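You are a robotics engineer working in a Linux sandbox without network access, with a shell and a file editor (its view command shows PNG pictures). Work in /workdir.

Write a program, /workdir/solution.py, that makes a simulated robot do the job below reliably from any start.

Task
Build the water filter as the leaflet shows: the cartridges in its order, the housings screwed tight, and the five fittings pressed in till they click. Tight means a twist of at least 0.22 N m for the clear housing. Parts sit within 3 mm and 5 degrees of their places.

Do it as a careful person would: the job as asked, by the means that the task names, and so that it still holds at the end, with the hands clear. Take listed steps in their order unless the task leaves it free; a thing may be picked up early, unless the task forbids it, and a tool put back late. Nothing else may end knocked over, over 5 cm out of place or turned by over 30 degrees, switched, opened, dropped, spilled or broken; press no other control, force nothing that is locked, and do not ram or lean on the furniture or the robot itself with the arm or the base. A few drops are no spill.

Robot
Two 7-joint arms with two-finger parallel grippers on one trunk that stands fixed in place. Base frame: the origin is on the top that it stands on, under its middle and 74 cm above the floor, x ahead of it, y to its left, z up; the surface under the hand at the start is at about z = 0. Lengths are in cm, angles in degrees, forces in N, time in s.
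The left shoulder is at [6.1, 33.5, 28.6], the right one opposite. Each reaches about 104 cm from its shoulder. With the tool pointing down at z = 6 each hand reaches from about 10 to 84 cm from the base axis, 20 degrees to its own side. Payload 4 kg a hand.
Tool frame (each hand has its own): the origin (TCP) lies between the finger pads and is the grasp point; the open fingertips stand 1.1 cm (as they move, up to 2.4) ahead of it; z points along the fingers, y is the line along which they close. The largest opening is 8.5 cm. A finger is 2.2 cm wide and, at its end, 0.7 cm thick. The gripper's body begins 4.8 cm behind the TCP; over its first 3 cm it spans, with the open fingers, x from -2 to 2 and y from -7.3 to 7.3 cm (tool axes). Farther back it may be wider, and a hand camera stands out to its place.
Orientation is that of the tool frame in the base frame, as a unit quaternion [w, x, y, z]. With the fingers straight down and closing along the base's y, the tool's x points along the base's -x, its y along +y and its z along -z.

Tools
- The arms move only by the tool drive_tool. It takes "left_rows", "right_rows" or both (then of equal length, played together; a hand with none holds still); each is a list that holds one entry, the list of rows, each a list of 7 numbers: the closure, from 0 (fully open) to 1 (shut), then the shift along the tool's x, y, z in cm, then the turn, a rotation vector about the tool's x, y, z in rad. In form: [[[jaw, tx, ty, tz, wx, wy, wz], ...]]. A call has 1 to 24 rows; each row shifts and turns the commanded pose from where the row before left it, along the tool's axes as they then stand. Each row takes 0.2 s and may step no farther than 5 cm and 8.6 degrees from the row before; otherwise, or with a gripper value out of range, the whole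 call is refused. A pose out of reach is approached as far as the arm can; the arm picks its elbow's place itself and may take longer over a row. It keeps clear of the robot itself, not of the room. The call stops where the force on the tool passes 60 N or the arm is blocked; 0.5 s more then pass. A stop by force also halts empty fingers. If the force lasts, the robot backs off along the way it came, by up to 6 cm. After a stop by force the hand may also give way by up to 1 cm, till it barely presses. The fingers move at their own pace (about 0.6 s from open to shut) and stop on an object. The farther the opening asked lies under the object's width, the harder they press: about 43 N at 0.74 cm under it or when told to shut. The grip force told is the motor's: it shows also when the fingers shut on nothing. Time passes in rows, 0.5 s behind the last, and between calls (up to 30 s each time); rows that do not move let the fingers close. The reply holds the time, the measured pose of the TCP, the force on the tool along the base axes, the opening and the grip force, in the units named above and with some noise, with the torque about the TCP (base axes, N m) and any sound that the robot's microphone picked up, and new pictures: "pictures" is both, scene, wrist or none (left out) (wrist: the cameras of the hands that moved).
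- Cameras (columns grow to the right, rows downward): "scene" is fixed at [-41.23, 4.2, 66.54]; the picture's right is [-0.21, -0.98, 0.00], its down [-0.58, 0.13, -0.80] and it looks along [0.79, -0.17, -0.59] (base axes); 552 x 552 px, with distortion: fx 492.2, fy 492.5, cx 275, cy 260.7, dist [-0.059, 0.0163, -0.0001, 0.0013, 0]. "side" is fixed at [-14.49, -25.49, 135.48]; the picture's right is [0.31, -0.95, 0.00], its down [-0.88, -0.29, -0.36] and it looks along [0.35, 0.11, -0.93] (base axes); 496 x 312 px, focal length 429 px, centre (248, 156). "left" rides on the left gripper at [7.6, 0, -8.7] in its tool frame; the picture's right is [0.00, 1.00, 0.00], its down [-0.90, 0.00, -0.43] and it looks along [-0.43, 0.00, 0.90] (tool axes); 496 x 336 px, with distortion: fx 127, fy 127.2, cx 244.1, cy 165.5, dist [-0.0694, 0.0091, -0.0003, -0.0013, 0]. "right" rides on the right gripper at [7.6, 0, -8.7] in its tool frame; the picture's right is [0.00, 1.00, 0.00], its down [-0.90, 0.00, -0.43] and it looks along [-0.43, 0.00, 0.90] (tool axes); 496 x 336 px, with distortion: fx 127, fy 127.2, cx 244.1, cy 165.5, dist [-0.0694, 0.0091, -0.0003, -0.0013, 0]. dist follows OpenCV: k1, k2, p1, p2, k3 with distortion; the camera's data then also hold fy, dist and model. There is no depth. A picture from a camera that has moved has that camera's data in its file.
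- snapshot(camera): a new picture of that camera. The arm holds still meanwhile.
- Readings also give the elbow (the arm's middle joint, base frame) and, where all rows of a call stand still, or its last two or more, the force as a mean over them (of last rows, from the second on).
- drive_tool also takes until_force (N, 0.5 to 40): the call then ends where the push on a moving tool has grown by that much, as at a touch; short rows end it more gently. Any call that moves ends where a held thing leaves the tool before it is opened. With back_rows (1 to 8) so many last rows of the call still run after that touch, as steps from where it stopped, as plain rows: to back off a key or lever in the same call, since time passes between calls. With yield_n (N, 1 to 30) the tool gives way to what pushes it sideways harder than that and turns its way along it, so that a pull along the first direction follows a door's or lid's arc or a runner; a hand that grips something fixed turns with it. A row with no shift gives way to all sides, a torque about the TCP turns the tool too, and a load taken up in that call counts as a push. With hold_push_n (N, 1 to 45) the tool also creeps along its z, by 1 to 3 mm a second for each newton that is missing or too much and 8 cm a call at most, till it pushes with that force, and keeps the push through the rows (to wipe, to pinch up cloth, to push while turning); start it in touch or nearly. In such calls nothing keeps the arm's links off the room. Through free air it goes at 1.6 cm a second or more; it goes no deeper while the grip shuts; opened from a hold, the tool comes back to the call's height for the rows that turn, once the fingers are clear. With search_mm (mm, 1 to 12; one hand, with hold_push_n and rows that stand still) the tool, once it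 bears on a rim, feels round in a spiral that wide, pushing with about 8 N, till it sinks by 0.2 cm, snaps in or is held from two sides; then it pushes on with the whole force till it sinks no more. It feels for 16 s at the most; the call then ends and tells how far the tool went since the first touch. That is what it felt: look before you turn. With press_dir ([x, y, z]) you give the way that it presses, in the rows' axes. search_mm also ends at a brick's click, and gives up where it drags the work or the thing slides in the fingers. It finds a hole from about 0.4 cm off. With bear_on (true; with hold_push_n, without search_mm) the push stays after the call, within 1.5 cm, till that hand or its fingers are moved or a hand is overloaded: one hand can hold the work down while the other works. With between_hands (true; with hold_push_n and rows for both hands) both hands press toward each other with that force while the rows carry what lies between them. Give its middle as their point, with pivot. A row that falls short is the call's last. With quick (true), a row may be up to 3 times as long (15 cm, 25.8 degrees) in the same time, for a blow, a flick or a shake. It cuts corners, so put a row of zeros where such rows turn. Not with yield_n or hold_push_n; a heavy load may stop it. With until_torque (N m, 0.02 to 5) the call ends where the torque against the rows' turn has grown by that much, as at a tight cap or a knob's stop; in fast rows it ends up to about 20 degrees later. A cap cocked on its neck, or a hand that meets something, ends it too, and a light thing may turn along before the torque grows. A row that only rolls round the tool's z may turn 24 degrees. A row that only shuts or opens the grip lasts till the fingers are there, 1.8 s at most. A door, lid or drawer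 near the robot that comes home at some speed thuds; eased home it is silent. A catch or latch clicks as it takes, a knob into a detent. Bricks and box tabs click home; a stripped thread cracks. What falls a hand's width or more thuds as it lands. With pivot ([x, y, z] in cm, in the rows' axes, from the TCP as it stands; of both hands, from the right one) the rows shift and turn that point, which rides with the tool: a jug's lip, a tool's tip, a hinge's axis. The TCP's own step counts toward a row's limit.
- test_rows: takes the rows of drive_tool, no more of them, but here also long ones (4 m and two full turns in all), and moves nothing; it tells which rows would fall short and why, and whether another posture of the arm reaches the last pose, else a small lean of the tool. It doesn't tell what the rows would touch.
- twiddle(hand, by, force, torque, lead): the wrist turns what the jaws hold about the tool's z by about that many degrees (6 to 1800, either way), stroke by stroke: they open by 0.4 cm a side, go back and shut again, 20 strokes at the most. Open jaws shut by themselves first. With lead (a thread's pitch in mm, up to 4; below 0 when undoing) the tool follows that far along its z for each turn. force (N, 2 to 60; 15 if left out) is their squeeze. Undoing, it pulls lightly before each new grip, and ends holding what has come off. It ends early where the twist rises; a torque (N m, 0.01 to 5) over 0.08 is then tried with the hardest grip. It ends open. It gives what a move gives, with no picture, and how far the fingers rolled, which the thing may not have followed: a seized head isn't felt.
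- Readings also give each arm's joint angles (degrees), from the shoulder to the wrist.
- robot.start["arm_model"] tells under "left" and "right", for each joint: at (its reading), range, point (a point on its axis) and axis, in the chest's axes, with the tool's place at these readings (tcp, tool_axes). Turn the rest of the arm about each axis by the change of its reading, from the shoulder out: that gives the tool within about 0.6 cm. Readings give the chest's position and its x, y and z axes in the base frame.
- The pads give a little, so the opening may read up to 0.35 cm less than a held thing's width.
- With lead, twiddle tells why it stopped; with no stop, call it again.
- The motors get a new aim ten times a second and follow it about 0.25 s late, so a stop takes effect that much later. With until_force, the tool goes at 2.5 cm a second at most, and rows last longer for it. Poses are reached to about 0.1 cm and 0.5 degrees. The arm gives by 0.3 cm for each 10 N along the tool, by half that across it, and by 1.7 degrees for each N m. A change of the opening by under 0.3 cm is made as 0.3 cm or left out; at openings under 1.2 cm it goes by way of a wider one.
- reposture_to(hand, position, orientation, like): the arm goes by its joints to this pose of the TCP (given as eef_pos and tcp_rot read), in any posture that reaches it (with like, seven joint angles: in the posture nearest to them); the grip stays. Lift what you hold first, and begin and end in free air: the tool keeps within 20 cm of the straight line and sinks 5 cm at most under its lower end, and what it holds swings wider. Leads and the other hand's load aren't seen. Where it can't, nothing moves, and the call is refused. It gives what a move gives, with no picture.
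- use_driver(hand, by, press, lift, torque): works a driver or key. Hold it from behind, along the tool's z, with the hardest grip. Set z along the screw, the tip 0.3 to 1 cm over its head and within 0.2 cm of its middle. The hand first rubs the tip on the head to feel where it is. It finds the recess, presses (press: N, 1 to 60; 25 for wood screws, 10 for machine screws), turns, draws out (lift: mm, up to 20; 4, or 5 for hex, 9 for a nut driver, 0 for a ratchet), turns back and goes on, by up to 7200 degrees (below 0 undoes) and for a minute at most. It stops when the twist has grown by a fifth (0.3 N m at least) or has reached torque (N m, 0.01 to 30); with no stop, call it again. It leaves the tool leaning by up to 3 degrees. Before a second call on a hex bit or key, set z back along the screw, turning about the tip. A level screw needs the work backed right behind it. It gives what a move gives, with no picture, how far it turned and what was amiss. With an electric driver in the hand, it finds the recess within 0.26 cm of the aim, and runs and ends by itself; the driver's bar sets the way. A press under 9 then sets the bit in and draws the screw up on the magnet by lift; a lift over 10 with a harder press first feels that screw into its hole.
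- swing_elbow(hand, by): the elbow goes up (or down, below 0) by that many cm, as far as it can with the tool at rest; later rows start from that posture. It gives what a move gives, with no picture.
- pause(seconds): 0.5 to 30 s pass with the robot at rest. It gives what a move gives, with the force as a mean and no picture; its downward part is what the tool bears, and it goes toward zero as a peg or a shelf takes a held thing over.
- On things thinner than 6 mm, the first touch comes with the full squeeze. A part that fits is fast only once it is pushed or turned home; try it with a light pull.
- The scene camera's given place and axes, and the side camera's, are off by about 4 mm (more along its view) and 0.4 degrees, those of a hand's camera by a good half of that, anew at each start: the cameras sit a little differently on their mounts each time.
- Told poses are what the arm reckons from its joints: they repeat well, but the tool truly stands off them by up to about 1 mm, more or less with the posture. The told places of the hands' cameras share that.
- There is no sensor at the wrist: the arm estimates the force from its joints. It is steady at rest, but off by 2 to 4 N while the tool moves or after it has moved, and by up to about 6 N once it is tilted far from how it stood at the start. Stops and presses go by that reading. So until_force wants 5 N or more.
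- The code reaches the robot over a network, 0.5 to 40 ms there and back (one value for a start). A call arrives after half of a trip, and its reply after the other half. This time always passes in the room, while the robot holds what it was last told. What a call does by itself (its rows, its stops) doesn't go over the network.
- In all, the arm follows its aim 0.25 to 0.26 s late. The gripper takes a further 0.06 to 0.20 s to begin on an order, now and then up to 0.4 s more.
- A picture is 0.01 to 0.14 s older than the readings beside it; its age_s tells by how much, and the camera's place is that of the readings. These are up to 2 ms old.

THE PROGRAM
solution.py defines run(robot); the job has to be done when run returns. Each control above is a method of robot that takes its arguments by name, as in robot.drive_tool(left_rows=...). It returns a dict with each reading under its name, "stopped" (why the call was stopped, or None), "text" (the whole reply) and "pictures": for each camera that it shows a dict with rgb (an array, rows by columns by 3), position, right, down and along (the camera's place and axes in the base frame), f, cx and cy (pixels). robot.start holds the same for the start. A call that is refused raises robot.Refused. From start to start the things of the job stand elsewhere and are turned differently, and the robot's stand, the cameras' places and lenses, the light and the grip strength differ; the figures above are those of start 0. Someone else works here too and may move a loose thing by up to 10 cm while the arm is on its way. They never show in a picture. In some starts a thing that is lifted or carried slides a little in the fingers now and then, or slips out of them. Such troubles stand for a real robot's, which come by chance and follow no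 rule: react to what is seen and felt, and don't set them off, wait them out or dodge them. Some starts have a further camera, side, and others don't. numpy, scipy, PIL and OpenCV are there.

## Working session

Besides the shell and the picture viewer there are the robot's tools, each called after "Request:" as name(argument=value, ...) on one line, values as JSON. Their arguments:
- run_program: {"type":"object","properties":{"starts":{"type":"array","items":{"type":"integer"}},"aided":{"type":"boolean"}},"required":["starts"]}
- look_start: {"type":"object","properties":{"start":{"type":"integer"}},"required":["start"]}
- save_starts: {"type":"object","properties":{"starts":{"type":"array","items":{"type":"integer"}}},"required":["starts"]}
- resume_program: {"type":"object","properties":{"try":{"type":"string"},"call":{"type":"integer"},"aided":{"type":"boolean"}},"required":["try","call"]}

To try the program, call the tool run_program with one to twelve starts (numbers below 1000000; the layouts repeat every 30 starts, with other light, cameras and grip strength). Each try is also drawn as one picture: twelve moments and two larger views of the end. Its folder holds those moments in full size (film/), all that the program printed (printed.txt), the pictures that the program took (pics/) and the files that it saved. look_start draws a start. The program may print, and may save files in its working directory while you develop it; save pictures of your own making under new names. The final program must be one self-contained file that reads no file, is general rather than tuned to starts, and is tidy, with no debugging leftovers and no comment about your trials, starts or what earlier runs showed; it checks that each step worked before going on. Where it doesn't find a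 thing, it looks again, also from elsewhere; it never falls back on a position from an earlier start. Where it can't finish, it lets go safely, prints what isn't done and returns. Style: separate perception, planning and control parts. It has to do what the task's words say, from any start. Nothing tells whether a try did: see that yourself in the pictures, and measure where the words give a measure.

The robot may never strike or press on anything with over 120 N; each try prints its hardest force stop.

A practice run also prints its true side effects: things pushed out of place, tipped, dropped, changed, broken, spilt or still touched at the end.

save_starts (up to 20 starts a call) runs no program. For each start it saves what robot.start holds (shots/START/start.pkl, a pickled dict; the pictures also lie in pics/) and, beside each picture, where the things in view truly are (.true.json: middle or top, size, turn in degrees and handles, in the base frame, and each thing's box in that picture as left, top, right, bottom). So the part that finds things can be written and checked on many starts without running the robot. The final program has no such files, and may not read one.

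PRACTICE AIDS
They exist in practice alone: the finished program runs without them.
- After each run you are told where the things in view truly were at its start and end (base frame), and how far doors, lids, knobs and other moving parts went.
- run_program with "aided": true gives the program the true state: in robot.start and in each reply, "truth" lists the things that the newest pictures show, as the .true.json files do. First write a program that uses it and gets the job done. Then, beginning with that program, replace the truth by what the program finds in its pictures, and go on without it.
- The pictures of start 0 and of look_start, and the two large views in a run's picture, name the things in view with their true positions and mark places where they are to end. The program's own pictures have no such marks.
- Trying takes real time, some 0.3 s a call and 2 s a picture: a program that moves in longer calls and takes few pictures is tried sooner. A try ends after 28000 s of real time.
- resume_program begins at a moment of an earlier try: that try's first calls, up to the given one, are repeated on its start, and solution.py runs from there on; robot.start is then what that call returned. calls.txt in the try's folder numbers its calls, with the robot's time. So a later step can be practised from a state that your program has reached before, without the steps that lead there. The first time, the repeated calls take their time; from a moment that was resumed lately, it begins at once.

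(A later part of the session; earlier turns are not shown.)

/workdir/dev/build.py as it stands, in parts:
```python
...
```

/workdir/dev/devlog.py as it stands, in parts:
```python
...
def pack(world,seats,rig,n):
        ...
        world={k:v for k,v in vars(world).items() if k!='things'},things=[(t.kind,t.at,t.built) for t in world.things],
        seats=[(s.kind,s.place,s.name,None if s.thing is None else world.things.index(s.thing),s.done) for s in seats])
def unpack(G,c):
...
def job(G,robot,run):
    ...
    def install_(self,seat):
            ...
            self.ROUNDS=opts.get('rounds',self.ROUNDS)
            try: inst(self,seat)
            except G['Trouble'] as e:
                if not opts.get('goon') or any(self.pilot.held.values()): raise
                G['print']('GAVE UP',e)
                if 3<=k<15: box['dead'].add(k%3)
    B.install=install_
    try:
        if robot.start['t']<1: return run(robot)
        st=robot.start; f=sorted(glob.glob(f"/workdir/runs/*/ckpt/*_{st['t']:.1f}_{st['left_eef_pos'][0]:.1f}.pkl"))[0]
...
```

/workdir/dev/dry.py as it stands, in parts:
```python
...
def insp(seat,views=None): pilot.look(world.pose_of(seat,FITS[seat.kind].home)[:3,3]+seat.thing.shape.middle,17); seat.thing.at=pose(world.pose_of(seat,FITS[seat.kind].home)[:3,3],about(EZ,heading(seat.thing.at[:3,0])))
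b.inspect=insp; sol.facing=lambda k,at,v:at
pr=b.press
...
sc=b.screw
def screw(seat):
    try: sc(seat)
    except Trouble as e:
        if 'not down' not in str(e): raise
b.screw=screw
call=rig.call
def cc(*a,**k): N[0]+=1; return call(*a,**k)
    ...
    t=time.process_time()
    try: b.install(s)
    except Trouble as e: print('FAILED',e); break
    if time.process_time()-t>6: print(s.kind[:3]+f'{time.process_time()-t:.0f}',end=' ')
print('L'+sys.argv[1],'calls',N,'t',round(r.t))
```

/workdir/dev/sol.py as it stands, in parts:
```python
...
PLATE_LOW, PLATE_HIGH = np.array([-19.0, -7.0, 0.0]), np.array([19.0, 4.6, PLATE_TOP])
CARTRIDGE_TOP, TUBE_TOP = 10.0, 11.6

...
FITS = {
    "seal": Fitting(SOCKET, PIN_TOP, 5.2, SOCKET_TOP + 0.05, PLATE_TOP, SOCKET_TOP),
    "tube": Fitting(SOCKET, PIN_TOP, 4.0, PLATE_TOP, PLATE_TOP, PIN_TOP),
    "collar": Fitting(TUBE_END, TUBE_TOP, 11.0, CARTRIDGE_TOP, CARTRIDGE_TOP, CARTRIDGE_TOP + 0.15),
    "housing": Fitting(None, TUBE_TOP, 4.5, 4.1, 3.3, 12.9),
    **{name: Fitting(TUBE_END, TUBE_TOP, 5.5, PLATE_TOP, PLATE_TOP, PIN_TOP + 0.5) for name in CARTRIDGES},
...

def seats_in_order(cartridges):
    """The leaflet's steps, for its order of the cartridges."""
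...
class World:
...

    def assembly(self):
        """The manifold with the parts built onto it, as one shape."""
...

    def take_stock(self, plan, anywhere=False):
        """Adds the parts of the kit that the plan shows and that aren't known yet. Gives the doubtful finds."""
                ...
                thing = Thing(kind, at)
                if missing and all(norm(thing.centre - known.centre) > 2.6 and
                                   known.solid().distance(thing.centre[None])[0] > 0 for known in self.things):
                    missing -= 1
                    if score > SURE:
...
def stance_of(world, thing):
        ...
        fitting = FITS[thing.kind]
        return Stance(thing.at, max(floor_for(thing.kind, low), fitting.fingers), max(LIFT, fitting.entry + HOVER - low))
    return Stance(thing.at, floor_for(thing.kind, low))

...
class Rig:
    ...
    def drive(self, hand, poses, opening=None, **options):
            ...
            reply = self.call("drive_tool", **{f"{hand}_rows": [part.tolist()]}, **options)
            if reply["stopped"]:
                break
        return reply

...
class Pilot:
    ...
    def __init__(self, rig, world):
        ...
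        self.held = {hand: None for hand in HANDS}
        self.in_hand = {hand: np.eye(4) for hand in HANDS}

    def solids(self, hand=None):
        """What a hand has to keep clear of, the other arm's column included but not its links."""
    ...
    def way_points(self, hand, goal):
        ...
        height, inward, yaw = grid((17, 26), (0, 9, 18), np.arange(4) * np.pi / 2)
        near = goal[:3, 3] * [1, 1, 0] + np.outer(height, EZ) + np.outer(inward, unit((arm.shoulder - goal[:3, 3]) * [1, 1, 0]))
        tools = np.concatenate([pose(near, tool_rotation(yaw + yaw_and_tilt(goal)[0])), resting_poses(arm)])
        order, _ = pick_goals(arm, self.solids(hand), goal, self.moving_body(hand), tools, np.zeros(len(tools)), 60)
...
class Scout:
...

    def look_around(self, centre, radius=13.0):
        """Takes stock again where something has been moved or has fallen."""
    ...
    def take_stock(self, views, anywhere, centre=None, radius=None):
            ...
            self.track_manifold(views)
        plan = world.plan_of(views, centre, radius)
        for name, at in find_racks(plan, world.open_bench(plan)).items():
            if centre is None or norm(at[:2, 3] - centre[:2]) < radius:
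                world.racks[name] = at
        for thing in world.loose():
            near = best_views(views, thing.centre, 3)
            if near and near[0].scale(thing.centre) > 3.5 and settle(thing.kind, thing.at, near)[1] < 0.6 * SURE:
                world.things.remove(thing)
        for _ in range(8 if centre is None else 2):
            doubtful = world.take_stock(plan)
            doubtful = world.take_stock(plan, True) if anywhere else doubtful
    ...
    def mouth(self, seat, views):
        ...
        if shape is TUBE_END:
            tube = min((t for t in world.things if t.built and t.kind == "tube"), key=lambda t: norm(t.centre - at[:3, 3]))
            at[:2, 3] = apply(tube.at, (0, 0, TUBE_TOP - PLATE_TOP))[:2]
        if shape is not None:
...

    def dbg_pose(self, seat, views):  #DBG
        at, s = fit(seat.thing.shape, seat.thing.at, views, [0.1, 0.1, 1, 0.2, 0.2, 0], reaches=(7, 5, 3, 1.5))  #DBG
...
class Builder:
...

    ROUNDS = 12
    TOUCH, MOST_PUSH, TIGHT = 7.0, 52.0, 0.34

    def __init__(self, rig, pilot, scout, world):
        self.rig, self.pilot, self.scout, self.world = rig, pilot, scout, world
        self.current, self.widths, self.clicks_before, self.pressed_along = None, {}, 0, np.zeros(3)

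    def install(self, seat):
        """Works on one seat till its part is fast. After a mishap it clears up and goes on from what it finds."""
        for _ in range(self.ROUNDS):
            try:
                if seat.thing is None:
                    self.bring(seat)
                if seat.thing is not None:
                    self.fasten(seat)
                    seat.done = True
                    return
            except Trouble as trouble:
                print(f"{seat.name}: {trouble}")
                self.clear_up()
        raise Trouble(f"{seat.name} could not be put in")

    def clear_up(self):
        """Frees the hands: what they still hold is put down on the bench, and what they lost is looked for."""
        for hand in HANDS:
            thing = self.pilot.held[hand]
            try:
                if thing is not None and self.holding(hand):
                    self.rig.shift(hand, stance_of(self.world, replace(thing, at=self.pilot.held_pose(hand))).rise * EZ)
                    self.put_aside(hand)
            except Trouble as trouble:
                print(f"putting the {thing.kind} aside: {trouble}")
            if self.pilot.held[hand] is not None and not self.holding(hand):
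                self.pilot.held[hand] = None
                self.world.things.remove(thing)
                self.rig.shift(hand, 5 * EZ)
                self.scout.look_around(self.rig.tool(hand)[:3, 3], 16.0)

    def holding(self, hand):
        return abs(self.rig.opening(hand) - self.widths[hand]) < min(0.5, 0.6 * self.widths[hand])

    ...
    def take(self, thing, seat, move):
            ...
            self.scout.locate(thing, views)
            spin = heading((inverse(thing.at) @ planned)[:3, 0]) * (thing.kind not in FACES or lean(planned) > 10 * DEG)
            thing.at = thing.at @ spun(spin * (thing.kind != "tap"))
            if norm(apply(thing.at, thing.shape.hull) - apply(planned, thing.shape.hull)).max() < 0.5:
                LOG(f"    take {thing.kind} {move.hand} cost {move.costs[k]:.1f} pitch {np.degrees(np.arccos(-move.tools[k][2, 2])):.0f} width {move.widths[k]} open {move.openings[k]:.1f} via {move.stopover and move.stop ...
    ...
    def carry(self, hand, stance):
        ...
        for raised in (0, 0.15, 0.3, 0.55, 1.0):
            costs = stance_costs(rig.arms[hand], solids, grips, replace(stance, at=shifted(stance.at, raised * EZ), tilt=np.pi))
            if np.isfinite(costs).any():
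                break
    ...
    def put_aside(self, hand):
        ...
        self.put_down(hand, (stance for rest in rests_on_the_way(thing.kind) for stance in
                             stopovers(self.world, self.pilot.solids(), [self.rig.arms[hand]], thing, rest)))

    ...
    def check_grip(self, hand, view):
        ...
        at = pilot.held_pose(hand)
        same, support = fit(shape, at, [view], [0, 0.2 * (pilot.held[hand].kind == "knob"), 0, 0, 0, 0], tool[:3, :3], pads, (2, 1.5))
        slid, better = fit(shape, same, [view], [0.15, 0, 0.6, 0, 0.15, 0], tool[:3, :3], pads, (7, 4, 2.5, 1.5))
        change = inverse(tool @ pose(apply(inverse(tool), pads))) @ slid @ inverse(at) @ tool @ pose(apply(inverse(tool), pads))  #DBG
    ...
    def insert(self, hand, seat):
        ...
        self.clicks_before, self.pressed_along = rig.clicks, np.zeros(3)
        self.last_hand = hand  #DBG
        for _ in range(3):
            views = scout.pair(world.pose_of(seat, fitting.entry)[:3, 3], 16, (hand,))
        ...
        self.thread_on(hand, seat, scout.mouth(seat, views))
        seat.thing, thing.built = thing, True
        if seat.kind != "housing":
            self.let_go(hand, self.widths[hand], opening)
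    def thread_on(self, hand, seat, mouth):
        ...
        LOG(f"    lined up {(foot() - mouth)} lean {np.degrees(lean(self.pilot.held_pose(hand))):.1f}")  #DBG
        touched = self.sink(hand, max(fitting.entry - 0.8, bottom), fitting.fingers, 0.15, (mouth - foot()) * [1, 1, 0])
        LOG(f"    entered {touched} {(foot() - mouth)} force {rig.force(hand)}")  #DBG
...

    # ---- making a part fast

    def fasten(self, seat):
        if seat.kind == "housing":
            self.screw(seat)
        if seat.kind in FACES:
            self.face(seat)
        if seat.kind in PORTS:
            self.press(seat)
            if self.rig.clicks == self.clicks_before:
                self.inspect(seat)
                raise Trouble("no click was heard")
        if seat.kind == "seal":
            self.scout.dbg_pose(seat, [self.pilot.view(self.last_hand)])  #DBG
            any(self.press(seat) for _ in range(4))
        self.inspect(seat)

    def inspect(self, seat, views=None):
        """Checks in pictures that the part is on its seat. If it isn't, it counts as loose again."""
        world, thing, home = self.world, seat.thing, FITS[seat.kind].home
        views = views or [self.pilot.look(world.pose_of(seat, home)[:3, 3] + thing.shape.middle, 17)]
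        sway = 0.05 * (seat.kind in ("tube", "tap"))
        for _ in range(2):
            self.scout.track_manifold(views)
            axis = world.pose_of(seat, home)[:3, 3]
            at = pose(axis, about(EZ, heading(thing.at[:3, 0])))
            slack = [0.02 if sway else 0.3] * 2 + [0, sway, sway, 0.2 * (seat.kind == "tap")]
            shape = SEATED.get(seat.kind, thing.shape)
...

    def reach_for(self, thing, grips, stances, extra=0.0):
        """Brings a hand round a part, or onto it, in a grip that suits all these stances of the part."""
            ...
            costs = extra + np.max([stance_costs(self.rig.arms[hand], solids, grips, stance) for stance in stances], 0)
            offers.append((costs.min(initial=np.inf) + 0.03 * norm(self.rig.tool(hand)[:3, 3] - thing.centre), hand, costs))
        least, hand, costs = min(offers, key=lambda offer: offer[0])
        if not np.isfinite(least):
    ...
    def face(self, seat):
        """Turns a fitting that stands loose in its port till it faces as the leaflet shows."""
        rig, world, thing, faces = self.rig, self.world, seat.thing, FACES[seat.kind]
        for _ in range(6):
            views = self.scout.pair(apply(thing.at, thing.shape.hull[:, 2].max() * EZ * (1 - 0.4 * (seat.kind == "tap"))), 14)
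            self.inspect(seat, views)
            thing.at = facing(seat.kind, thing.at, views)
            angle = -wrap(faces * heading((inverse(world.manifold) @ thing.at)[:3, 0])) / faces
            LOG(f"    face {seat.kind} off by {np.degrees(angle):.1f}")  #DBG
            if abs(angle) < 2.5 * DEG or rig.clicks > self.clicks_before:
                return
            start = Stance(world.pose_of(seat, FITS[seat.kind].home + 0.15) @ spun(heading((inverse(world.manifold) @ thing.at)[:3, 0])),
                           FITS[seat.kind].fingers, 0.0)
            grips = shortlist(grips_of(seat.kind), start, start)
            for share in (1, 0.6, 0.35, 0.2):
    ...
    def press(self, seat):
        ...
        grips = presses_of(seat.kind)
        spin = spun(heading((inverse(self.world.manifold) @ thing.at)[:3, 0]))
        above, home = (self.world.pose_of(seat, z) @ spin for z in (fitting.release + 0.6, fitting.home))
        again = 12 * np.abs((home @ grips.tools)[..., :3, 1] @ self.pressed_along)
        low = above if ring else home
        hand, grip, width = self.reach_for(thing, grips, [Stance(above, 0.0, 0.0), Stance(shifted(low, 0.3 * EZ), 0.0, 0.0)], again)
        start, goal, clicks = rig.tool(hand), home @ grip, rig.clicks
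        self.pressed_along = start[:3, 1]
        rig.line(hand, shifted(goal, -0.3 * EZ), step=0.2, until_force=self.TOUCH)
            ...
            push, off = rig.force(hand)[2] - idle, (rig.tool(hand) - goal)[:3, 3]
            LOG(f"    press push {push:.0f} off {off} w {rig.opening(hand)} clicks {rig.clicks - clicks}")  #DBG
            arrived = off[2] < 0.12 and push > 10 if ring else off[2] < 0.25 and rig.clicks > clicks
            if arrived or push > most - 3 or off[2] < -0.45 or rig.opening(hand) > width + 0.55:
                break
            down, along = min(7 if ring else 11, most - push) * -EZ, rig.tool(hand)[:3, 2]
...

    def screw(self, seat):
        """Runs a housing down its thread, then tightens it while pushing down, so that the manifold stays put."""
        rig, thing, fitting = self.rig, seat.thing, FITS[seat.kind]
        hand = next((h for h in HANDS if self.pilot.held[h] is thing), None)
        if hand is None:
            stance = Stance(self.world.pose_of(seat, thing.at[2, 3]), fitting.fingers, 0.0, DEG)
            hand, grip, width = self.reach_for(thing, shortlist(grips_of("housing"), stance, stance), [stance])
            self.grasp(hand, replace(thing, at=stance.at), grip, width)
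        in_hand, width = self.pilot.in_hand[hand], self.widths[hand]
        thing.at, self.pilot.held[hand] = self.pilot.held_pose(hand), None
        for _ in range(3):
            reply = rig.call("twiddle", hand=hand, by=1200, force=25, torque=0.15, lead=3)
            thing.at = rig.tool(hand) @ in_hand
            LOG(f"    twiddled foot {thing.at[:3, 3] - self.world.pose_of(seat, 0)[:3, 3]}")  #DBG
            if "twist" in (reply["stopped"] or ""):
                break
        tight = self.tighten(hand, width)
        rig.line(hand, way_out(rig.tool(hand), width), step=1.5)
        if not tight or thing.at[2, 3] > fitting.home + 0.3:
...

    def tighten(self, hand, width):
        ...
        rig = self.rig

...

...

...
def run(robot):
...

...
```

```bash
cd /workdir/dev; ./lg 024_start9 205 250 M | cut -c1-170 | head -60; echo; ./lg 024_start9 296 312 | cut -c1-170
```

```text
#205 view 42 left
in hand 0.22 free 0.48 change [0.04 0. 0.9 ] pitch -1.2 width 3.28
#206 l n8 t370 p[28.2,22.17,26.44] F[1.6,0.8,-1.5] M-0.03 w3.28
#207 view 43 left
in hand 0.54 free 0.58 change [-0.03 0. 0.15] pitch 0.3 width 3.28
#208 l n1 t371 p[28.35,22.02,25.67] F[1.8,1.5,0.1] M0.03 w3.28
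#209 l n1 {uf7.0} t371 p[28.35,22.02,25.35] F[1.6,1.2,0.3] M0.04 w3.28
#210 l n2 {uf7.0} t372 p[28.32,22.01,24.73] F[1.5,1.0,0.2] M0.13 w3.28
lined up [-0.01 -0.01 11.94] lean 0.3
#211 l n8 {uf7.0} t375 p[28.3,22.01,23.63] F[2.0,1.2,0.4] M0.22 w3.28
entered False [-0.03 -0.01 10.84] force [2. 1.2 0.4]
#212 l n14 {uf7.0} t378 p[28.3,22.05,17.45] F[1.1,0.2,0.9] M0.24 w3.28
#213 l n5 {uf7.0} t379 p[28.25,21.97,16.99] F[-0.2,-0.3,0.2] M0.2 w3.28 !r5 touch; the commanded pose now lies on the row's line,as far along as the tool got
down [-0.03 0.01 4.2 ] force [-0.2 -0.3 0.2] tips 14.62
#214 twidd l n0 {'by': 1200,'force': 25,'torque': 0.15,'lead': 3} t444 p[28.25,22.05,16.32] F[1.1,0.4,0.3] M-0.06 w4.9 fingers rolled: 780.0 | strokes: 5
twiddled foot [0.02 -0.12 3.53]
#215 twidd l n0 {'by': 1200,'force': 25,'torque': 0.15,'lead': 3} t470 p[28.34,22.12,16.22] F[1.3,0.9,-1.0] M0.13 w4.9 fingers rolled: 95.0 | strokes: 3 | stopped: the tw
twiddled foot [-0.2 0.01 3.43]
#216 l n1 t471 p[28.34,22.12,16.23] F[1.3,1.2,-0.5] M0.12 w3.31
#217 l n1 t472 p[28.34,22.12,16.23] F[1.4,1.1,-0.6] M0.13 w3.31
#218 l n1 t473 p[28.35,22.12,16.22] F[-4.1,4.0,26.7] M0.13 w3.31
#219 l n1 t473 p[28.35,22.12,16.22] F[-5.0,4.0,27.0] M0.29 w3.31
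#220 l n1 t474 p[28.35,22.12,16.22] F[-5.0,4.0,27.1] M0.29 w3.31
#221 l n1 t475 p[28.35,22.12,16.22] F[-5.3,4.0,27.2] M0.28 w3.31
#222 l n1 t475 p[28.35,22.12,16.22] F[-5.2,3.9,27.2] M0.28 w3.31
twist 0.16 force [-5.2 3.9 27.2]
#223 l n1 t476 p[28.35,22.12,16.22] F[-4.7,3.7,27.4] M0.48 w3.31
#224 l n1 t477 p[28.35,22.12,16.22] F[-4.8,3.7,27.4] M0.46 w3.31
#225 l n1 t478 p[28.35,22.12,16.22] F[-4.9,3.7,27.3] M0.47 w3.31
#226 l n1 t478 p[28.35,22.12,16.22] F[-4.9,3.7,27.4] M0.45 w3.31
twist 0.34 force [-4.9 3.7 27.4]
#227 l n1 t479 p[28.35,22.12,16.21] F[-5.1,2.8,27.7] M0.47 w3.31
#228 l n1 t480 p[28.35,22.12,16.21] F[-5.2,2.9,27.6] M0.46 w3.31
#229 l n1 t480 p[28.35,22.12,16.21] F[-5.2,2.9,27.8] M0.46 w3.31
#230 l n1 t481 p[28.35,22.12,16.21] F[-5.3,2.8,27.9] M0.46 w3.31
twist 0.34 force [-5.3 2.8 27.9]
#231 l n1 t482 p[28.37,22.1,16.19] F[-4.5,2.5,26.9] M0.66 w3.31
#232 l n1 t482 p[28.37,22.1,16.19] F[-4.5,2.5,26.5] M0.65 w3.31
#233 l n1 t483 p[28.37,22.09,16.19] F[-4.4,2.6,26.7] M0.62 w3.31
#234 l n1 t484 p[28.37,22.09,16.19] F[-4.4,2.5,26.5] M0.62 w3.31
twist 0.51 force [-4.4 2.5 26.5]
#235 l n1 t485 p[28.37,22.09,16.19] F[-4.4,2.3,26.5] M0.6 w3.31
#236 l n1 t485 p[28.37,22.09,16.18] F[-4.3,2.3,26.5] M0.61 w3.31
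#237 l n1 t486 p[28.37,22.09,16.18] F[-4.3,2.3,26.5] M0.58 w3.31
#238 l n1 t487 p[28.37,22.09,16.18] F[-4.3,2.4,26.4] M0.58 w3.31
#239 l n1 t488 p[28.37,22.09,16.18] F[-4.3,2.5,26.5] M0.57 w3.31
#240 l n1 t489 p[28.32,22.11,16.24] F[1.0,1.4,-1.1] M-0.05 w4.9
#241 l n4 t490 p[28.4,22.23,22.0] F[1.2,0.4,-1.6] M0.09 w4.9
#242 l n6 t493 p[36.48,27.47,12.07] F[1.6,1.0,0.0] M0.06 w4.9
#243 view 44 left
inspect housing score 0.32 off [-0.23 -0.01 0. ] lean 0.0
#244 pause r n0 {'seconds': 0.5} t494 p[46.01,-33.57,23.99] F[0.1,0.5,1.4] M0.12 w8.53
SEAT 14 the housing of socket 3 call 244 t 494 cpu 31
#245 r n3 t496 p[44.7,-20.14,20.64] F[-0.2,0.0,1.0] M-0.05 w7.92
#246 r n3 t497 p[38.89,-7.73,17.23] F[-1.5,-1.3,2.6] M-0.08 w7.92
#247 r n3 t498 p[29.56,2.16,13.96] F[-1.1,-0.7,1.1] M-0.14 w7.92
#248 r n3 t500 p[17.57,8.62,10.78] F[-1.3,3.0,2.8] M0.13 w7.92
#249 r n1 t501 p[13.32,9.93,9.7] F[-0.2,-0.8,-0.1] M0.01 w7.92
#250 view 45 right
locate housing score 0.47 newest 0.42 lean 90 at [9.42 12.21 2.8 ] moved [0.1 -0.05 0. ]

#296 r n3 t564 p[33.1,10.12,18.61] F[0.8,0.7,1.6] w3.31
#297 r n2 t565 p[34.38,11.01,18.79] F[-0.7,-0.4,2.2] w3.31
#298 view 51 right
in hand 0.31 free 0.57 change [-0.07 0. 0.21] pitch -3.1 width 3.31
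#299 r n3 t566 p[29.87,12.59,23.96] F[-1.1,-2.0,0.4] w3.31
#300 r n1 t567 p[28.38,13.2,25.7] F[0.0,-0.9,1.2] w3.31
#301 view 52 right
in hand 0.42 free 0.46 change [-0.1 0. 0.09] pitch 1.0 width 3.31
#302 r n1 t568 p[28.53,13.24,25.14] F[-0.2,-2.3,0.8] w3.31
#303 r n2 {uf7.0} t569 p[28.34,13.11,24.58] F[0.1,-0.6,2.3] w3.31
#304 r n1 {uf7.0} t570 p[28.42,13.17,24.07] F[-2.0,-0.4,2.3] w3.31
lined up [0.05 -0.01 11.96] lean 0.1
#305 r n8 {uf7.0} t572 p[28.26,13.18,22.97] F[-1.2,0.0,0.9] w3.31
entered False [-0.13 -0.02 10.85] force [-1.2 0. 0.9]
#306 r n14 {uf7.0} t575 p[28.29,13.2,16.8] F[0.2,-0.9,2.1] w3.31
#307 r n5 {uf7.0} t577 p[28.35,13.34,16.4] F[0.5,-1.9,1.0] w3.31 !r5 touch; the commanded pose now lies on the row's line,as far along as the tool got
down [-0.04 0.14 4.28] force [0.5 -1.9 1. ] tips 13.99
#308 twidd r n0 {'by': 1200,'force': 25,'torque': 0.15,'lead': 3} t600 p[28.41,13.23,16.17] F[1.7,-0.7,1.7] w0.0 fingers rolled: 220.0 | strokes: 2 | stopped: the grip sh
twiddled foot [-0.45 0.21 4.07]
#309 twidd r n0 {'by': 1200,'force': 25,'torque': 0.15,'lead': 3} t602 p[28.41,13.23,16.17] F[1.7,-0.7,1.7] w0.0 fingers rolled: 0.0 | strokes: 0 | stopped: the jaws are 
twiddled foot [-0.45 0.21 4.07]
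#310 twidd r n0 {'by': 1200,'force': 25,'torque': 0.15,'lead': 3} t604 p[28.41,13.23,16.17] F[1.6,-0.7,1.6] w0.0 fingers rolled: 0.0 | strokes: 0 | stopped: the jaws are 
twiddled foot [-0.45 0.21 4.07]
#311 r n1 t605 p[28.41,13.23,16.17] F[1.6,-0.7,1.7] w0.0
#312 r n1 t606 p[28.41,13.23,16.17] F[1.7,-0.7,1.7] w0.0
```

```bash
cd /workdir/dev; ./lg 024_start9 312 460 s | cut -c1-170 | grep -v "^twist" | head -30; ls ../runs/024_start9 ../runs/024_start9/film; grep -n "view 5[2-6]" ../runs/024_start9/log.txt
```

```text
PRINT the housing of socket 3: it is tight but not down
grasp width 0.00 of 3.40 error [-0.02 0.01 -0.04] force [0.5 -0.6 3.6] grip 32.6
PRINT the housing of socket 3: the grip missed
grasp width 0.00 of 3.40 error [-0.02 0.02 -0.01] force [0. 0.7 1.9] grip 36.9
PRINT the housing of socket 3: the grip missed
PRINT GAVE UP the housing of socket 3 could not be put in
SEAT 15 the plug call 386 t 669 cpu 41
locate plug score 0.82 newest 0.75 lean 180 at [49.12 21.01 1.3 ] moved [-0.15 -0.15 -0. ]
#396 l n1 t685 p[49.74,25.81,7.89] F[-0.6,4.2,4.5] w3.96 !r1 the force on the tool passed its limit at 72 N (the readings are from after the stop)
PRINT the plug: the left arm was stopped on its way: !r1 the force on the tool passed its limit at 72 N (the readings are from after the stop)
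locate plug score 0.98 newest 0.90 lean 180 at [49.38 20.44 1.3 ] moved [0.26 -0.56 -0. ]
locate plug score 0.91 newest 0.76 lean 180 at [49.38 20.45 1.3 ] moved [0. 0.01 -0. ]
take plug left cost 12.1 pitch 135 width 1.84 open 4.0 via [17.15 -4.18 1.22]
grasp width 1.87 of 1.84 error [0.07 -0.1 -0.04] force [0.5 3.5 1.1] grip 45.7
in hand 0.25 free 0.62 change [-0.02 0. -0.21] pitch 1.1 width 1.87
locate plug score 0.83 newest 0.75 lean 90 at [15.88 -2.71 0.91] moved [-0.97 0.19 0. ]
locate plug score 0.83 newest 0.77 lean 90 at [15.86 -2.72 0.91] moved [-0.03 -0.01 -0. ]
take plug right cost 11.9 pitch 60 width 1.84 open 4.0 via None
grasp width 1.84 of 1.84 error [-0.04 -0.06 -0.01] force [0.5 0. 3.1] grip 46.0
in hand 0.73 free 0.79 change [-0.03 -0. -0.01] pitch 2.0 width 1.84
remedy clear_way right
remedy raise_elbow right
remedy clear_way right
remedy detour right
remedy clear_way right
remedy reposture right
in hand 0.49 free 0.68 change [-0.01 -0. -0.09] pitch 0.1 width 1.84
mouth support 0.69 off axis [0.02 -0.01] singles [-0.02 0.01]0.82 [0.01 -0. ]0.65 [0.07 -0.02]0.64
lined up [0.02 0.01 4.55] lean 0.1
../runs/024_start9:
calls.txt
ckpt
film
film.png
log.txt
paths.pkl
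pics
printed.txt
solution.py
views

../runs/024_start9/film:
00_0s.png
01_24s.png
02_57s.png
03_91s.png
04_118s.png
05_166s.png
06_286s.png
07_444s.png
08_553s.png
09_704s.png
10_964s.png
11_1045s.png
465:  #301 view 52 right eye [28.88 20.42 34.72]
587:  #390 view 53 right eye [52.03 22.91 17.06]
600:  #398 view 54 left eye [50.26 12.45 15.09]
608:  #402 view 55 left eye [47.94 25.95 18.03]
620:  #410 view 56 left eye [ 20.28 -16.07   7.71]
```

View /workdir/runs/024_start9/film/09_704s.png

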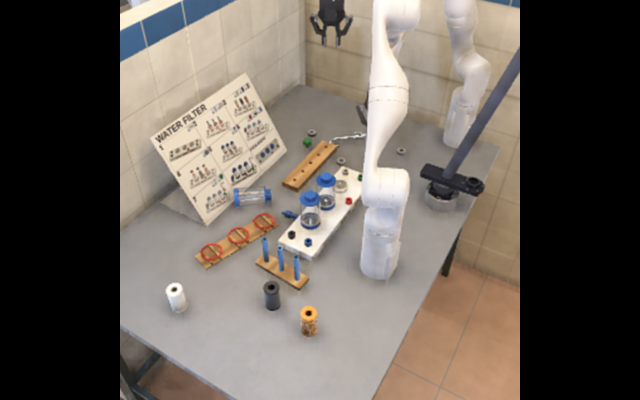

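```bash
cd /workdir/dev; cp -r src src_bak1; cat > /tmp/e1.py <<'P'
from ed import *
between('j','    ROUNDS = 12','    def holding(self',
'''    ROUNDS = 12
    TOUCH, MOST_PUSH, TIGHT = 7.0, 52.0, 0.42

    def __init__(self, rig, pilot, scout, world):
        self.rig, self.pilot, self.scout, self.world = rig, pilot, scout, world
        self.current, self.widths, self.clicks_before, self.pressed_along = None, {}, 0, np.zeros(3)

    def install(self, seat):
        """Works on one seat till its part is fast. After a mishap it clears up and goes on from what it finds."""
        for _ in range(self.ROUNDS):
            try:
                self.clear_up()
                if seat.thing is None:
                    self.bring(seat)
                if seat.thing is not None:
                    self.fasten(seat)
                    seat.done = True
                    return
            except (Trouble, ValueError, IndexError) as trouble:
                print(f"{seat.name}: {trouble}")
                isinstance(trouble, Trouble) or print(__import__("traceback").format_exc()[-500:])  #DBG

    def clear_up(self):
        """Frees the hands: what they still hold is put down on the bench, and what they lost is looked for."""
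        rig, pilot = self.rig, self.pilot
        for hand, thing in pilot.held.items():
            if thing is not None and self.holding(hand):
                rig.shift(hand, stance_of(self.world, replace(thing, at=pilot.held_pose(hand))).rise * EZ)
                try:
                    self.put_aside(hand)
                except NoWay as trouble:
                    print(f"the {thing.kind} stays in the hand: {trouble}")
            elif thing is not None:
                thing.at, pilot.held[hand] = pilot.held_pose(hand), None
                pilot.bumps.clear()
                rig.shift(hand, 5 * EZ)
                self.scout.look_for(thing)
        while pilot.bumps:
            self.scout.look_around(pilot.bumps.pop())

    def finish(self):
        """Leaves nothing in the hands: what finds no better place is lowered where it is."""
        try:
            self.clear_up()
        finally:
            for hand in HANDS:
                if self.pilot.held[hand] is not None:
                    self.rig.shift(hand, (0.2 - self.rig.tip_height(hand)) * EZ, step=0.4, until_force=self.TOUCH)
                    self.let_go(hand, self.widths[hand])

''')
sub('j','''            spin = heading((inverse(thing.at) @ planned)[:3, 0]) * (thing.kind not in FACES or lean(planned) > 10 * DEG)
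            thing.at = thing.at @ spun(spin * (thing.kind != "tap"))
''','''            if thing.kind != "tap" and (thing.kind not in FACES or lean(planned) > 10 * DEG):
                thing.at = thing.at @ spun(heading((inverse(thing.at) @ planned)[:3, 0]))
''')
sub('j','''            costs = stance_costs(rig.arms[hand], solids, grips, replace(stance, at=shifted(stance.at, raised * EZ), tilt=np.pi))
''','''            higher = replace(stance, at=shifted(stance.at, raised * EZ), tilt=np.pi)
            costs = stance_costs(rig.arms[hand], solids, grips, higher)
''')
sub('j','''[self.rig.arms[hand]], thing, rest)))''','''[self.rig.arms[hand]], thing, rest, 6)))''')
sub('j','''        same, support = fit(shape, at, [view], [0, 0.2 * (pilot.held[hand].kind == "knob"), 0, 0, 0, 0], tool[:3, :3], pads, (2, 1.5))
''','''        sideways = 0.2 * (pilot.held[hand].kind == "knob")
        same, support = fit(shape, at, [view], [0, sideways, 0, 0, 0, 0], tool[:3, :3], pads, (2, 1.5))
''')
sub('j','''        self.last_hand = hand  #DBG
''','')
between('j','        touched = self.sink(hand, max(fitting.entry - 0.8, bottom)','    # ---- making a part fast',
'''        aside = (mouth - foot()) * [1, 1, 0]
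        for tries_left in (3, 2, 1, 0):
            touched = self.sink(hand, max(fitting.entry - 0.8, bottom), fitting.fingers, 0.15, aside)
            LOG(f"    entered {touched} {(foot() - mouth)} force {rig.force(hand)}")  #DBG
            held_up = touched or rig.tip_height(hand) > fitting.fingers + 0.2
            if not held_up or foot()[2] < max(fitting.entry - 0.45, fitting.release + 0.2):
                break
            if not tries_left:
                raise Trouble("it doesn't find the way onto its seat")
            self.feel_for_mouth(hand, seat, mouth)
            aside = np.zeros(3)
        if seat.kind not in PORTS:
            aside = (self.world.pose_of(seat, 0.0)[:3, 3] - mouth) * (fitting.mouth is TUBE_END)
            self.sink(hand, fitting.release + 0.6, fitting.fingers, 0.45, aside)
        touched = self.sink(hand, bottom, fitting.fingers)
        LOG(f"    down {foot() - self.world.pose_of(seat, 0.0)[:3, 3]} force {rig.force(hand)} tips {rig.tip_height(hand):.2f}")  #DBG
        if foot()[2] > (min(fitting.release + 0.8, fitting.drop) if touched else fitting.drop):
            raise Trouble("it doesn't go down onto its seat")

    def feel_for_mouth(self, hand, seat, mouth):
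        """The part bears on a rim. It feels round for the way in, but hops on a tube, which would sway along."""
        rig, foot = self.rig, lambda: self.pilot.held_pose(hand)[:3, 3]
        if FITS[seat.kind].mouth is not TUBE_END:
            rig.stand(hand, 3, hold_push_n=10, search_mm=4, press_dir=(-rig.tool(hand)[2, :3]).tolist())
            return
        chances, drift, level = Chances(mouth), np.zeros(3), foot()[2]
        chances.rule_out(foot())
        rig.shift(hand, 0.7 * EZ)
        origin, aim = shifted(rig.tool(hand), -foot()), foot()
        for _ in range(25):
            here, there = aim * [1, 1, 0], chances.likeliest() - drift
            hop = [aim] + [place + (level + height) * EZ for place, height in (
                (here, 0.45), (here, 0.45), (there, 0.45), (there, 0.2), (there, 0.0), (there, -0.15), (there, -0.3))]
            stopped, aim = rig.drive(hand, shifted(origin, np.array(hop)))["stopped"], hop[-1]
            LOG(f"    hop {_} aim {(there - mouth)[:2]} landed {(foot() - mouth)} force {rig.force(hand)[2]}")  #DBG
            if stopped or not self.holding(hand):
                raise Trouble("the part slipped on the tube's end")
            if foot()[2] < level - 0.15:
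                return
            chances.rule_out(foot())
            drift += 0.3 * ((foot() - there) * [1, 1, 0] - drift)
            level = foot()[2]

''')
between('j','    def fasten(self, seat):','    def reach_for(',
'''    def fasten(self, seat):
        if seat.kind == "housing":
            self.screw(seat)
        elif seat.kind in PORTS:
            self.click_in(seat)
        elif seat.kind != "seal" or not any(self.press(seat) and self.scout.sits(seat) for _ in range(4)):
            self.inspect(seat)

    def inspect(self, seat, views=()):
        """Checks in pictures that the part is on its seat. If it isn't, it counts as loose again."""
        if not self.scout.confirm(seat, list(views)):
            seat.thing.built, seat.thing = False, None
            raise Trouble("it isn't on its seat")

    def click_in(self, seat):
        """Turns a fitting as the leaflet shows and presses it till it clicks."""
        if seat.kind in FACES:
            self.face(seat)
        if self.rig.clicks == self.clicks_before:
            self.press(seat)
        self.inspect(seat)
        if self.rig.clicks == self.clicks_before:
            raise Trouble("no click was heard")

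''')
sub('j','''            offers.append((costs.min(initial=np.inf) + 0.03 * norm(self.rig.tool(hand)[:3, 3] - thing.centre), hand, costs))
''','''            trip = 0.03 * norm(self.rig.tool(hand)[:3, 3] - thing.centre)
            offers.append((costs.min(initial=np.inf) + trip, hand, costs))
''')
sub('j','''            views = self.scout.pair(apply(thing.at, thing.shape.hull[:, 2].max() * EZ * (1 - 0.4 * (seat.kind == "tap"))), 14)
''','''            views = self.scout.pair(apply(thing.at, min(thing.shape.hull[:, 2].max(), 8.0) * EZ), 14)
''')
sub('j','''            angle = -wrap(faces * heading((inverse(world.manifold) @ thing.at)[:3, 0])) / faces
''','''            angle = -wrap(faces * world.spin_of(thing)) / faces
''')
sub('j','''            start = Stance(world.pose_of(seat, FITS[seat.kind].home + 0.15) @ spun(heading((inverse(world.manifold) @ thing.at)[:3, 0])),
                           FITS[seat.kind].fingers, 0.0)
''','''            start = Stance(world.pose_of(seat, fitting.home + 0.15) @ spun(world.spin_of(thing)), fitting.fingers, 0.0)
''')
sub('j','rig, world, thing, faces = self.rig, self.world, seat.thing, FACES[seat.kind]','rig, world, thing, faces, fitting = self.rig, self.world, seat.thing, FACES[seat.kind], FITS[seat.kind]')
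sub('j','''        spin = spun(heading((inverse(self.world.manifold) @ thing.at)[:3, 0]))
''','''        spin = spun(self.world.spin_of(thing))
''')
sub('j','''        low = above if ring else home
        hand, grip, width = self.reach_for(thing, grips, [Stance(above, 0.0, 0.0), Stance(shifted(low, 0.3 * EZ), 0.0, 0.0)], again)
''','''        stances = [Stance(at, 0.0, 0.0) for at in (above, shifted(above if ring else home, 0.3 * EZ))]
        hand, grip, width = self.reach_for(thing, grips, stances, again)
''')
sub('j','''        start, goal, clicks = rig.tool(hand), home @ grip, rig.clicks
''','''        start, goal = rig.tool(hand), home @ grip
''')
sub('j','''clicks {rig.clicks - clicks}''','''clicks {rig.clicks - self.clicks_before}''')
sub('j','''            arrived = off[2] < 0.12 and push > 10 if ring else off[2] < 0.25 and rig.clicks > clicks
            if arrived or push > most - 3 or off[2] < -0.45 or rig.opening(hand) > width + 0.55:
''','''            spread = rig.opening(hand) - width
            arrived = off[2] < 0.12 and push > 10 and spread < 0.3 if ring else rig.clicks > self.clicks_before
            if arrived or push > most - 3 or off[2] < -0.45 or spread > 0.55:
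''')
between('j','    def screw(self, seat):',None,
'''    def screw(self, seat):
        """Runs a housing down its thread and tightens it. One that doesn't get down is unscrewed and taken off."""
        rig, pilot, thing, fitting = self.rig, self.pilot, seat.thing, FITS[seat.kind]
        hand = next((hand for hand in HANDS if pilot.held[hand] is thing), None)
        if hand is None:
            stance = Stance(self.world.pose_of(seat, thing.at[2, 3]), fitting.fingers, 0.0, DEG)
            hand, _, self.widths[hand] = self.reach_for(thing, shortlist(grips_of("housing"), stance, stance), [stance])
        width, pilot.held[hand] = self.widths[hand], None
        for _ in range(3):
            stopped = rig.call("twiddle", hand=hand, by=1200, force=25, torque=0.15, lead=3)["stopped"]
            if stopped:
                break
        tight = bool(stopped) and self.tighten(hand, width)
        if rig.opening(hand) < width / 2:
            seat.thing, thing.built, pilot.held[hand] = None, False, thing
            raise Trouble("it has left the fingers")
        rig.shift(hand, (LID_TOP + 2.0 - rig.tip_height(hand)) * EZ, opening=width + 0.8)
        thing.at = self.world.pose_of(seat, self.feel_level(hand, fitting.home + LID_TOP) - LID_TOP)
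        LOG(f"    housing tight {tight} foot {thing.at[2, 3]:.2f}")  #DBG
        if thing.at[2, 3] > fitting.home + 0.35:
            rig.call("twiddle", hand=hand, by=-1300, force=45, lead=-3)
            if self.holding(hand):
                seat.thing, thing.built, pilot.held[hand] = None, False, thing
                pilot.in_hand[hand] = inverse(rig.tool(hand)) @ self.world.pose_of(seat, rig.tip_height(hand) - 9.8)
                raise Trouble("it doesn't run down its thread")
        self.let_go(hand, width)
        if not tight or thing.at[2, 3] > fitting.home + 0.35:
            raise Trouble("it isn't down and tight")

    def feel_level(self, hand, expected):
        """Lowers the fingertips till they touch, and lifts them again. Gives the height of the touch."""
        rig = self.rig
        rig.shift(hand, (expected - 0.6 - rig.tip_height(hand)) * EZ, step=0.12, until_force=self.TOUCH)
        level = rig.tip_height(hand)
        rig.shift(hand, 0.6 * EZ)
        return level

    def tighten(self, hand, width):
        """Turns in small steps till the twist is well over what counts as tight; a push keeps the manifold still."""
        rig, arm = self.rig, self.rig.arms[hand]

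        def roll(angle):
            rig.drive(hand, spun(np.linspace(0, angle, int(abs(angle) / ROW_ROLL) + 2)))
            return rig.twist(hand)

        for _ in range(4):
            if rig.opening(hand) < width / 2:
                break
            spare = arm.limits[6, 1] - rig.joints(hand)[6] * np.sign(arm.axes[6].sum())
            roll(min(spare - 80 * DEG, 0) - 20 * DEG)
            idle, twists = np.mean([roll(4 * DEG) for _ in range(5)]), [0.0, 0.0]
            rig.grip(hand, 0.0)
            if self.holding(hand):
                rig.shift(hand, -1.0 * EZ)
                while len(twists) < 14 and np.mean(twists[-3:]) < self.TIGHT:
                    twists.append(roll(4 * DEG) - idle)
                LOG(f"    twists {np.array(twists[2:])} idle {idle:.2f} force {rig.force(hand)}")  #DBG
                rig.shift(hand, 1.0 * EZ, opening=width + 1.5)
                if np.mean(twists[-3:]) > 0.7 * self.TIGHT:
                    return True
        return False
''')
sub('j','''        rig.shift(hand, (LID_TOP + 2.0 - rig.tip_height(hand)) * EZ, opening=width + 0.8)
''','''        rig.grip(hand, width + 0.8)
''')
sub('j','''        seat.thing, thing.built = thing, True
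''','''        seat.thing, thing.built, thing.at = thing, True, pilot.held_pose(hand)
''')
sub('b','CARTRIDGE_TOP, TUBE_TOP = 10.0, 11.6','CARTRIDGE_TOP, TUBE_TOP, LID_TOP = 10.0, 11.6, 9.4')
sub('b','Fitting(SOCKET, PIN_TOP, 5.2, SOCKET_TOP + 0.05, PLATE_TOP, SOCKET_TOP)','Fitting(SOCKET, PIN_TOP, 5.3, SOCKET_TOP + 0.2, PLATE_TOP, SOCKET_TOP + 0.15)')
sub('b','Fitting(None, TUBE_TOP, 4.5, 4.1, 3.3, 12.9)','Fitting(None, TUBE_TOP, 4.9, 4.1, 3.3, 12.9)')
sub('f','''    def assembly(self):''','''    def spin_of(self, thing):
        """How a part is turned about the vertical, against the manifold."""
        return heading((inverse(self.manifold) @ thing.at)[:3, 0])

    def assembly(self):''')
sub('f','''def seats_in_order(''','''class Chances:
    """Where an opening may lie round its measured place, given the spots at which it was missed."""

    def __init__(self, centre):
        spots = box_points((-0.45, -0.45), (0.45, 0.45), 0.03)
        self.spots = centre + np.c_[spots, np.zeros(len(spots))]
        self.odds = np.exp(-norm(spots) / 0.09)
        self.near = np.exp(-(cdist(spots, spots) / 0.06) ** 2 / 2)

    def rule_out(self, point):
        self.odds *= 1 - 0.6 * np.exp(-(norm((self.spots - point)[:, :2]) / 0.04) ** 2 / 2)

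    def likeliest(self):
        return self.spots[(self.near @ self.odds).argmax()]


def seats_in_order(''')
sub('h','''        self.in_hand = {hand: np.eye(4) for hand in HANDS}
''','''        self.in_hand = {hand: np.eye(4) for hand in HANDS}
        self.bumps = []
''')
sub('h','''            if reply["stopped"]:
''','''            if reply["stopped"]:
                self.bumps.append(self.rig.tool(hand)[:3, 3])
''')
between('i','    def dbg_pose(',None,'''    def on_seat(self, seat, views):
        """The pose in which the part would sit on its seat, and how well the pictures agree."""
        kind, sway = seat.kind, 0.05 * (seat.kind in ("tube", "tap"))
        self.track_manifold(views)
        home, shape = self.world.pose_of(seat, FITS[kind].home), SEATED.get(kind, seat.thing.shape)
        slack = [0.02 if sway else 0.3] * 2 + [0, sway, sway, 0.2 * (kind == "tap")]
        at, support = fit(shape, home @ spun(self.world.spin_of(seat.thing)), views, slack, pivot=home[:3, 3])
        score = support * np.sqrt(likeness(shape, at, views))
        LOG(f"    inspect {kind} score {score:.2f} off {(at - home)[:3, 3]} lean {np.degrees(lean(at)):.1f}")  #DBG
        return at, score * (norm((at - home)[:3, 3]) < 0.4)

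    def sits(self, seat, views=None):
        """Whether the pictures, or else one new picture, clearly show the part on its seat."""
        thing, home = seat.thing, self.world.pose_of(seat, FITS[seat.kind].home)
        at, score = self.on_seat(seat, views or [self.pilot.look(apply(home, thing.shape.middle), 17)])
        if score > (1.5 if seat.kind == "seal" else 1.0) * SURE:
            thing.at = at
        return thing.at is at

    def confirm(self, seat, views):
        """Whether the part is on its seat. In doubt it looks from more sides and weighs that against other poses."""
        thing, home = seat.thing, self.world.pose_of(seat, FITS[seat.kind].home)
        target = apply(home, thing.shape.middle)
        views = views or [self.pilot.look(target, 17)]
        for _ in range(2):
            if self.sits(seat, views):
                return True
            views = views + self.glance(target, 15, earlier=[view.eye for view in views])
        at, score = self.on_seat(seat, views)
        other_pose, other_score = tumble(seat.kind, at, views)
        apart = cdist(apply(at, thing.shape.hull), apply(other_pose, thing.shape.hull)).min(1).max()
        LOG(f"    confirm {score:.2f} against {other_score:.2f} apart {apart:.2f} at {(inverse(home) @ other_pose)[:3, 3]} lean {np.degrees(lean(other_pose)):.0f}")  #DBG
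        seated = score > 0.1 and (apart < 0.65 or other_score < 1.3 * score + 0.05)
        thing.at = at if seated else other_pose
        return seated
''')
sub('i','''            world.things.remove(thing)
            self.look_around(thing.centre)
''','''            self.look_for(thing)
''')
between('i','    def look_around(','    def take_stock(','''    def look_around(self, centre, radius=14.0):
        """Takes stock again where something has been moved or has fallen."""
        target = centre * [1, 1, 0] + 2 * EZ
        views = self.glance(target, 24)
        views += self.glance(target, 24, earlier=[view.eye for view in views])
        if views:
            self.take_stock(views, True, centre, radius)

    def look_for(self, thing):
        """Looks for a part round its last place, and then all over the bench."""
        self.world.things.remove(thing)
        missing = self.world.missing(thing.kind)
        self.look_around(thing.centre)
        if self.world.missing(thing.kind) >= missing:
            self.survey()

''')
sub('i','''            plan = world.plan_of(views, centre, radius)

    def read_leaflet''','''            plan = world.plan_of(views, centre, radius)
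        for thing in doubtful if anywhere else ():
            near = best_views(views, thing.centre, 3)
            if near and world.missing(thing.kind):
                thing.at, score = tumble(thing.kind, thing.at, near, 1.5)
                LOG(f"    tumble {thing.kind} {score:.2f} at {thing.centre} lean {np.degrees(lean(thing.at)):.0f}")  #DBG
                if score > 1.5 * SURE and world.has_room_for(thing):
                    world.things.append(thing)

    def read_leaflet''')
sub('f','''                if missing and all(norm(thing.centre - known.centre) > 2.6 and
                                   known.solid().distance(thing.centre[None])[0] > 0 for known in self.things):
''','''                if missing and self.has_room_for(thing):
''')
sub('f','''    def take_stock(self, plan''','''    def has_room_for(self, thing):
        return all(norm(thing.centre - known.centre) > (2.6 if known.kind == thing.kind or not known.built else 1.0)
                   and known.solid().distance(thing.centre[None])[0] > 0 for known in self.things)

    def take_stock(self, plan''')
sub('k','''    rig, seats, builder = Rig(robot), [], None
''','''    rig, seats = Rig(robot), []
''')
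sub('k','''            builder.install(seat)
''','''            builder.install(seat)
            if seat.thing is None and seat.kind not in PORTS:
                break
        builder.finish()
''')
sub('devlog.py','''            try: inst(self,seat)
            except G['Trouble'] as e:
                if not opts.get('goon') or any(self.pilot.held.values()): raise
                G['print']('GAVE UP',e)
                if 3<=k<15: box['dead'].add(k%3)
''','''            inst(self,seat)
            if not seat.done:
                G['print']('GAVE UP',seat.name)
                if seat.thing is None and opts.get('goon'):
                    if 3<=k<15: box['dead'].add(k%3)
                    self.clear_up(); seat.thing=0
        else: seat.thing=0
''')
sub('devlog.py',"None if s.thing is None else world.things.index(s.thing)","None if not s.thing else world.things.index(s.thing)")
P
python3 /tmp/e1.py && python3 build.py && awk 'length>120 && !/#DBG/{print FILENAME": "FNR": "length}' src/*.py; python3 -c "import sol"; python3 -m pyflakes sol.py 2>/dev/null | head
```

```text
Traceback (most recent call last):
  File "/tmp/e1.py", line 1, in <module>
    from ed import *
ModuleNotFoundError: No module named 'ed'
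```

```bash
cd /workdir/dev; PYTHONPATH=. python3 /tmp/e1.py && python3 build.py && awk 'length>120 && !/#DBG/{print FILENAME": "FNR": "length}' src/*.py; python3 -c "import sol"; python3 -m pyflakes sol.py 2>/dev/null | head
```

```text
src/e_motion.py: 149: 121
src/fg_grips.py: 234: 121
src/h_pilot.py: 116: 128
src/i_scout.py: 130: 123
```

```bash
cd /workdir/dev; sed -n 149p src/e_motion.py; cat > /tmp/e2.py <<'P'
from ed import *
sub('i','''        if score > (1.5 if seat.kind == "seal" else 1.0) * SURE:
            thing.at = at
        return thing.at is at
''','''        sure = score > (1.5 if seat.kind == "seal" else 1.0) * SURE
        thing.at = at if sure else thing.at
        return sure
''')
sub('i','''            tube = min((t for t in world.things if t.built and t.kind == "tube"), key=lambda t: norm(t.centre - at[:3, 3]))
''','''            tubes = [thing for thing in world.things if thing.built and thing.kind == "tube"]
            tube = min(tubes, key=lambda thing: norm(thing.centre - at[:3, 3]))
''')
sub('h','''        near = goal[:3, 3] * [1, 1, 0] + np.outer(height, EZ) + np.outer(inward, unit((arm.shoulder - goal[:3, 3]) * [1, 1, 0]))
''','''        homeward = unit((arm.shoulder - goal[:3, 3]) * [1, 1, 0])
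        near = goal[:3, 3] * [1, 1, 0] + np.outer(height, EZ) + np.outer(inward, homeward)
''')
sub('fg','''        return Stance(thing.at, max(floor_for(thing.kind, low), fitting.fingers), max(LIFT, fitting.entry + HOVER - low))
''','''        floor = max(floor_for(thing.kind, low), fitting.fingers)
        return Stance(thing.at, floor, max(LIFT, fitting.entry + HOVER - low))
''')
sub('j','''        tight = bool(stopped) and self.tighten(hand, width)
''','''        tight = bool(stopped) and rig.opening(hand) > width and self.tighten(hand, width)
''')
between('j','''        for _ in range(4):
            if rig.opening(hand) < width / 2:''',None,'''        for _ in range(4):
            spare = arm.limits[6, 1] - rig.joints(hand)[6] * np.sign(arm.axes[6].sum())
            roll(min(spare - 80 * DEG, 0) - 20 * DEG)
            idle, twists = np.mean([roll(4 * DEG) for _ in range(5)]), [0.0, 0.0]
            rig.grip(hand, 0.0)
            if not self.holding(hand):
                break
            rig.shift(hand, -1.0 * EZ)
            while len(twists) < 14 and np.mean(twists[-3:]) < self.TIGHT:
                twists.append(roll(4 * DEG) - idle)
            LOG(f"    twists {np.array(twists[2:])} idle {idle:.2f} force {rig.force(hand)}")  #DBG
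            rig.shift(hand, 1.0 * EZ, opening=width + 1.5)
            if np.mean(twists[-3:]) > 0.7 * self.TIGHT:
                return True
        return False
''')
sub('dry.py','''b.inspect=insp;''','''b.inspect=insp; scout.sits=lambda seat:(insp(seat),True)[1]; b.feel_level=lambda h,e:e;''')
sub('dry.py','''def screw(seat):
    try: sc(seat)
    except Trouble as e:
        if 'not down' not in str(e): raise
b.screw=screw
''','''def tw(**k): rig.grip(k['hand'],4.9); return {**r.reply(),'stopped':'twist'}
r.twiddle=tw
''')
sub('dry.py','''    try: b.install(s)
    except Trouble as e: print('FAILED',e); break
''','''    b.install(s)
    if not s.done: print('FAILED',s.name); break
''')
P
PYTHONPATH=. python3 /tmp/e2.py; python3 build.py; FROM=0 ./dd 0 5
```

```text
    high = np.maximum(start[2, 3], heights)[:, None] * (1 - share) + np.outer(np.maximum(goals[:, 2, 3], heights), share)
tub6 CLE ora9 [hou [30, -37] r4>[9, -15]U] hou9 [hou [55, -37] r4>[9, -15]U] [hou [65, -42] r4>[59, -44]U] [plu [43, 0] r11>[1, -17]] plu11 tap9 L0 calls [559, 138] t 819 
[hou [27, -38] r4>[46, 33]U] [hou [11, -49] r4>[16, -2]U] DET REP DET the housing of socket 3: the left hand finds no way [hou [5, -19] l25>[46, 33]U] hou16 [plu [48, -9] l8>[48, 31]] tap10 [kno [32, -32] r10>[54, -46]] kno8 L5 calls [595, 142] t 873 
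```

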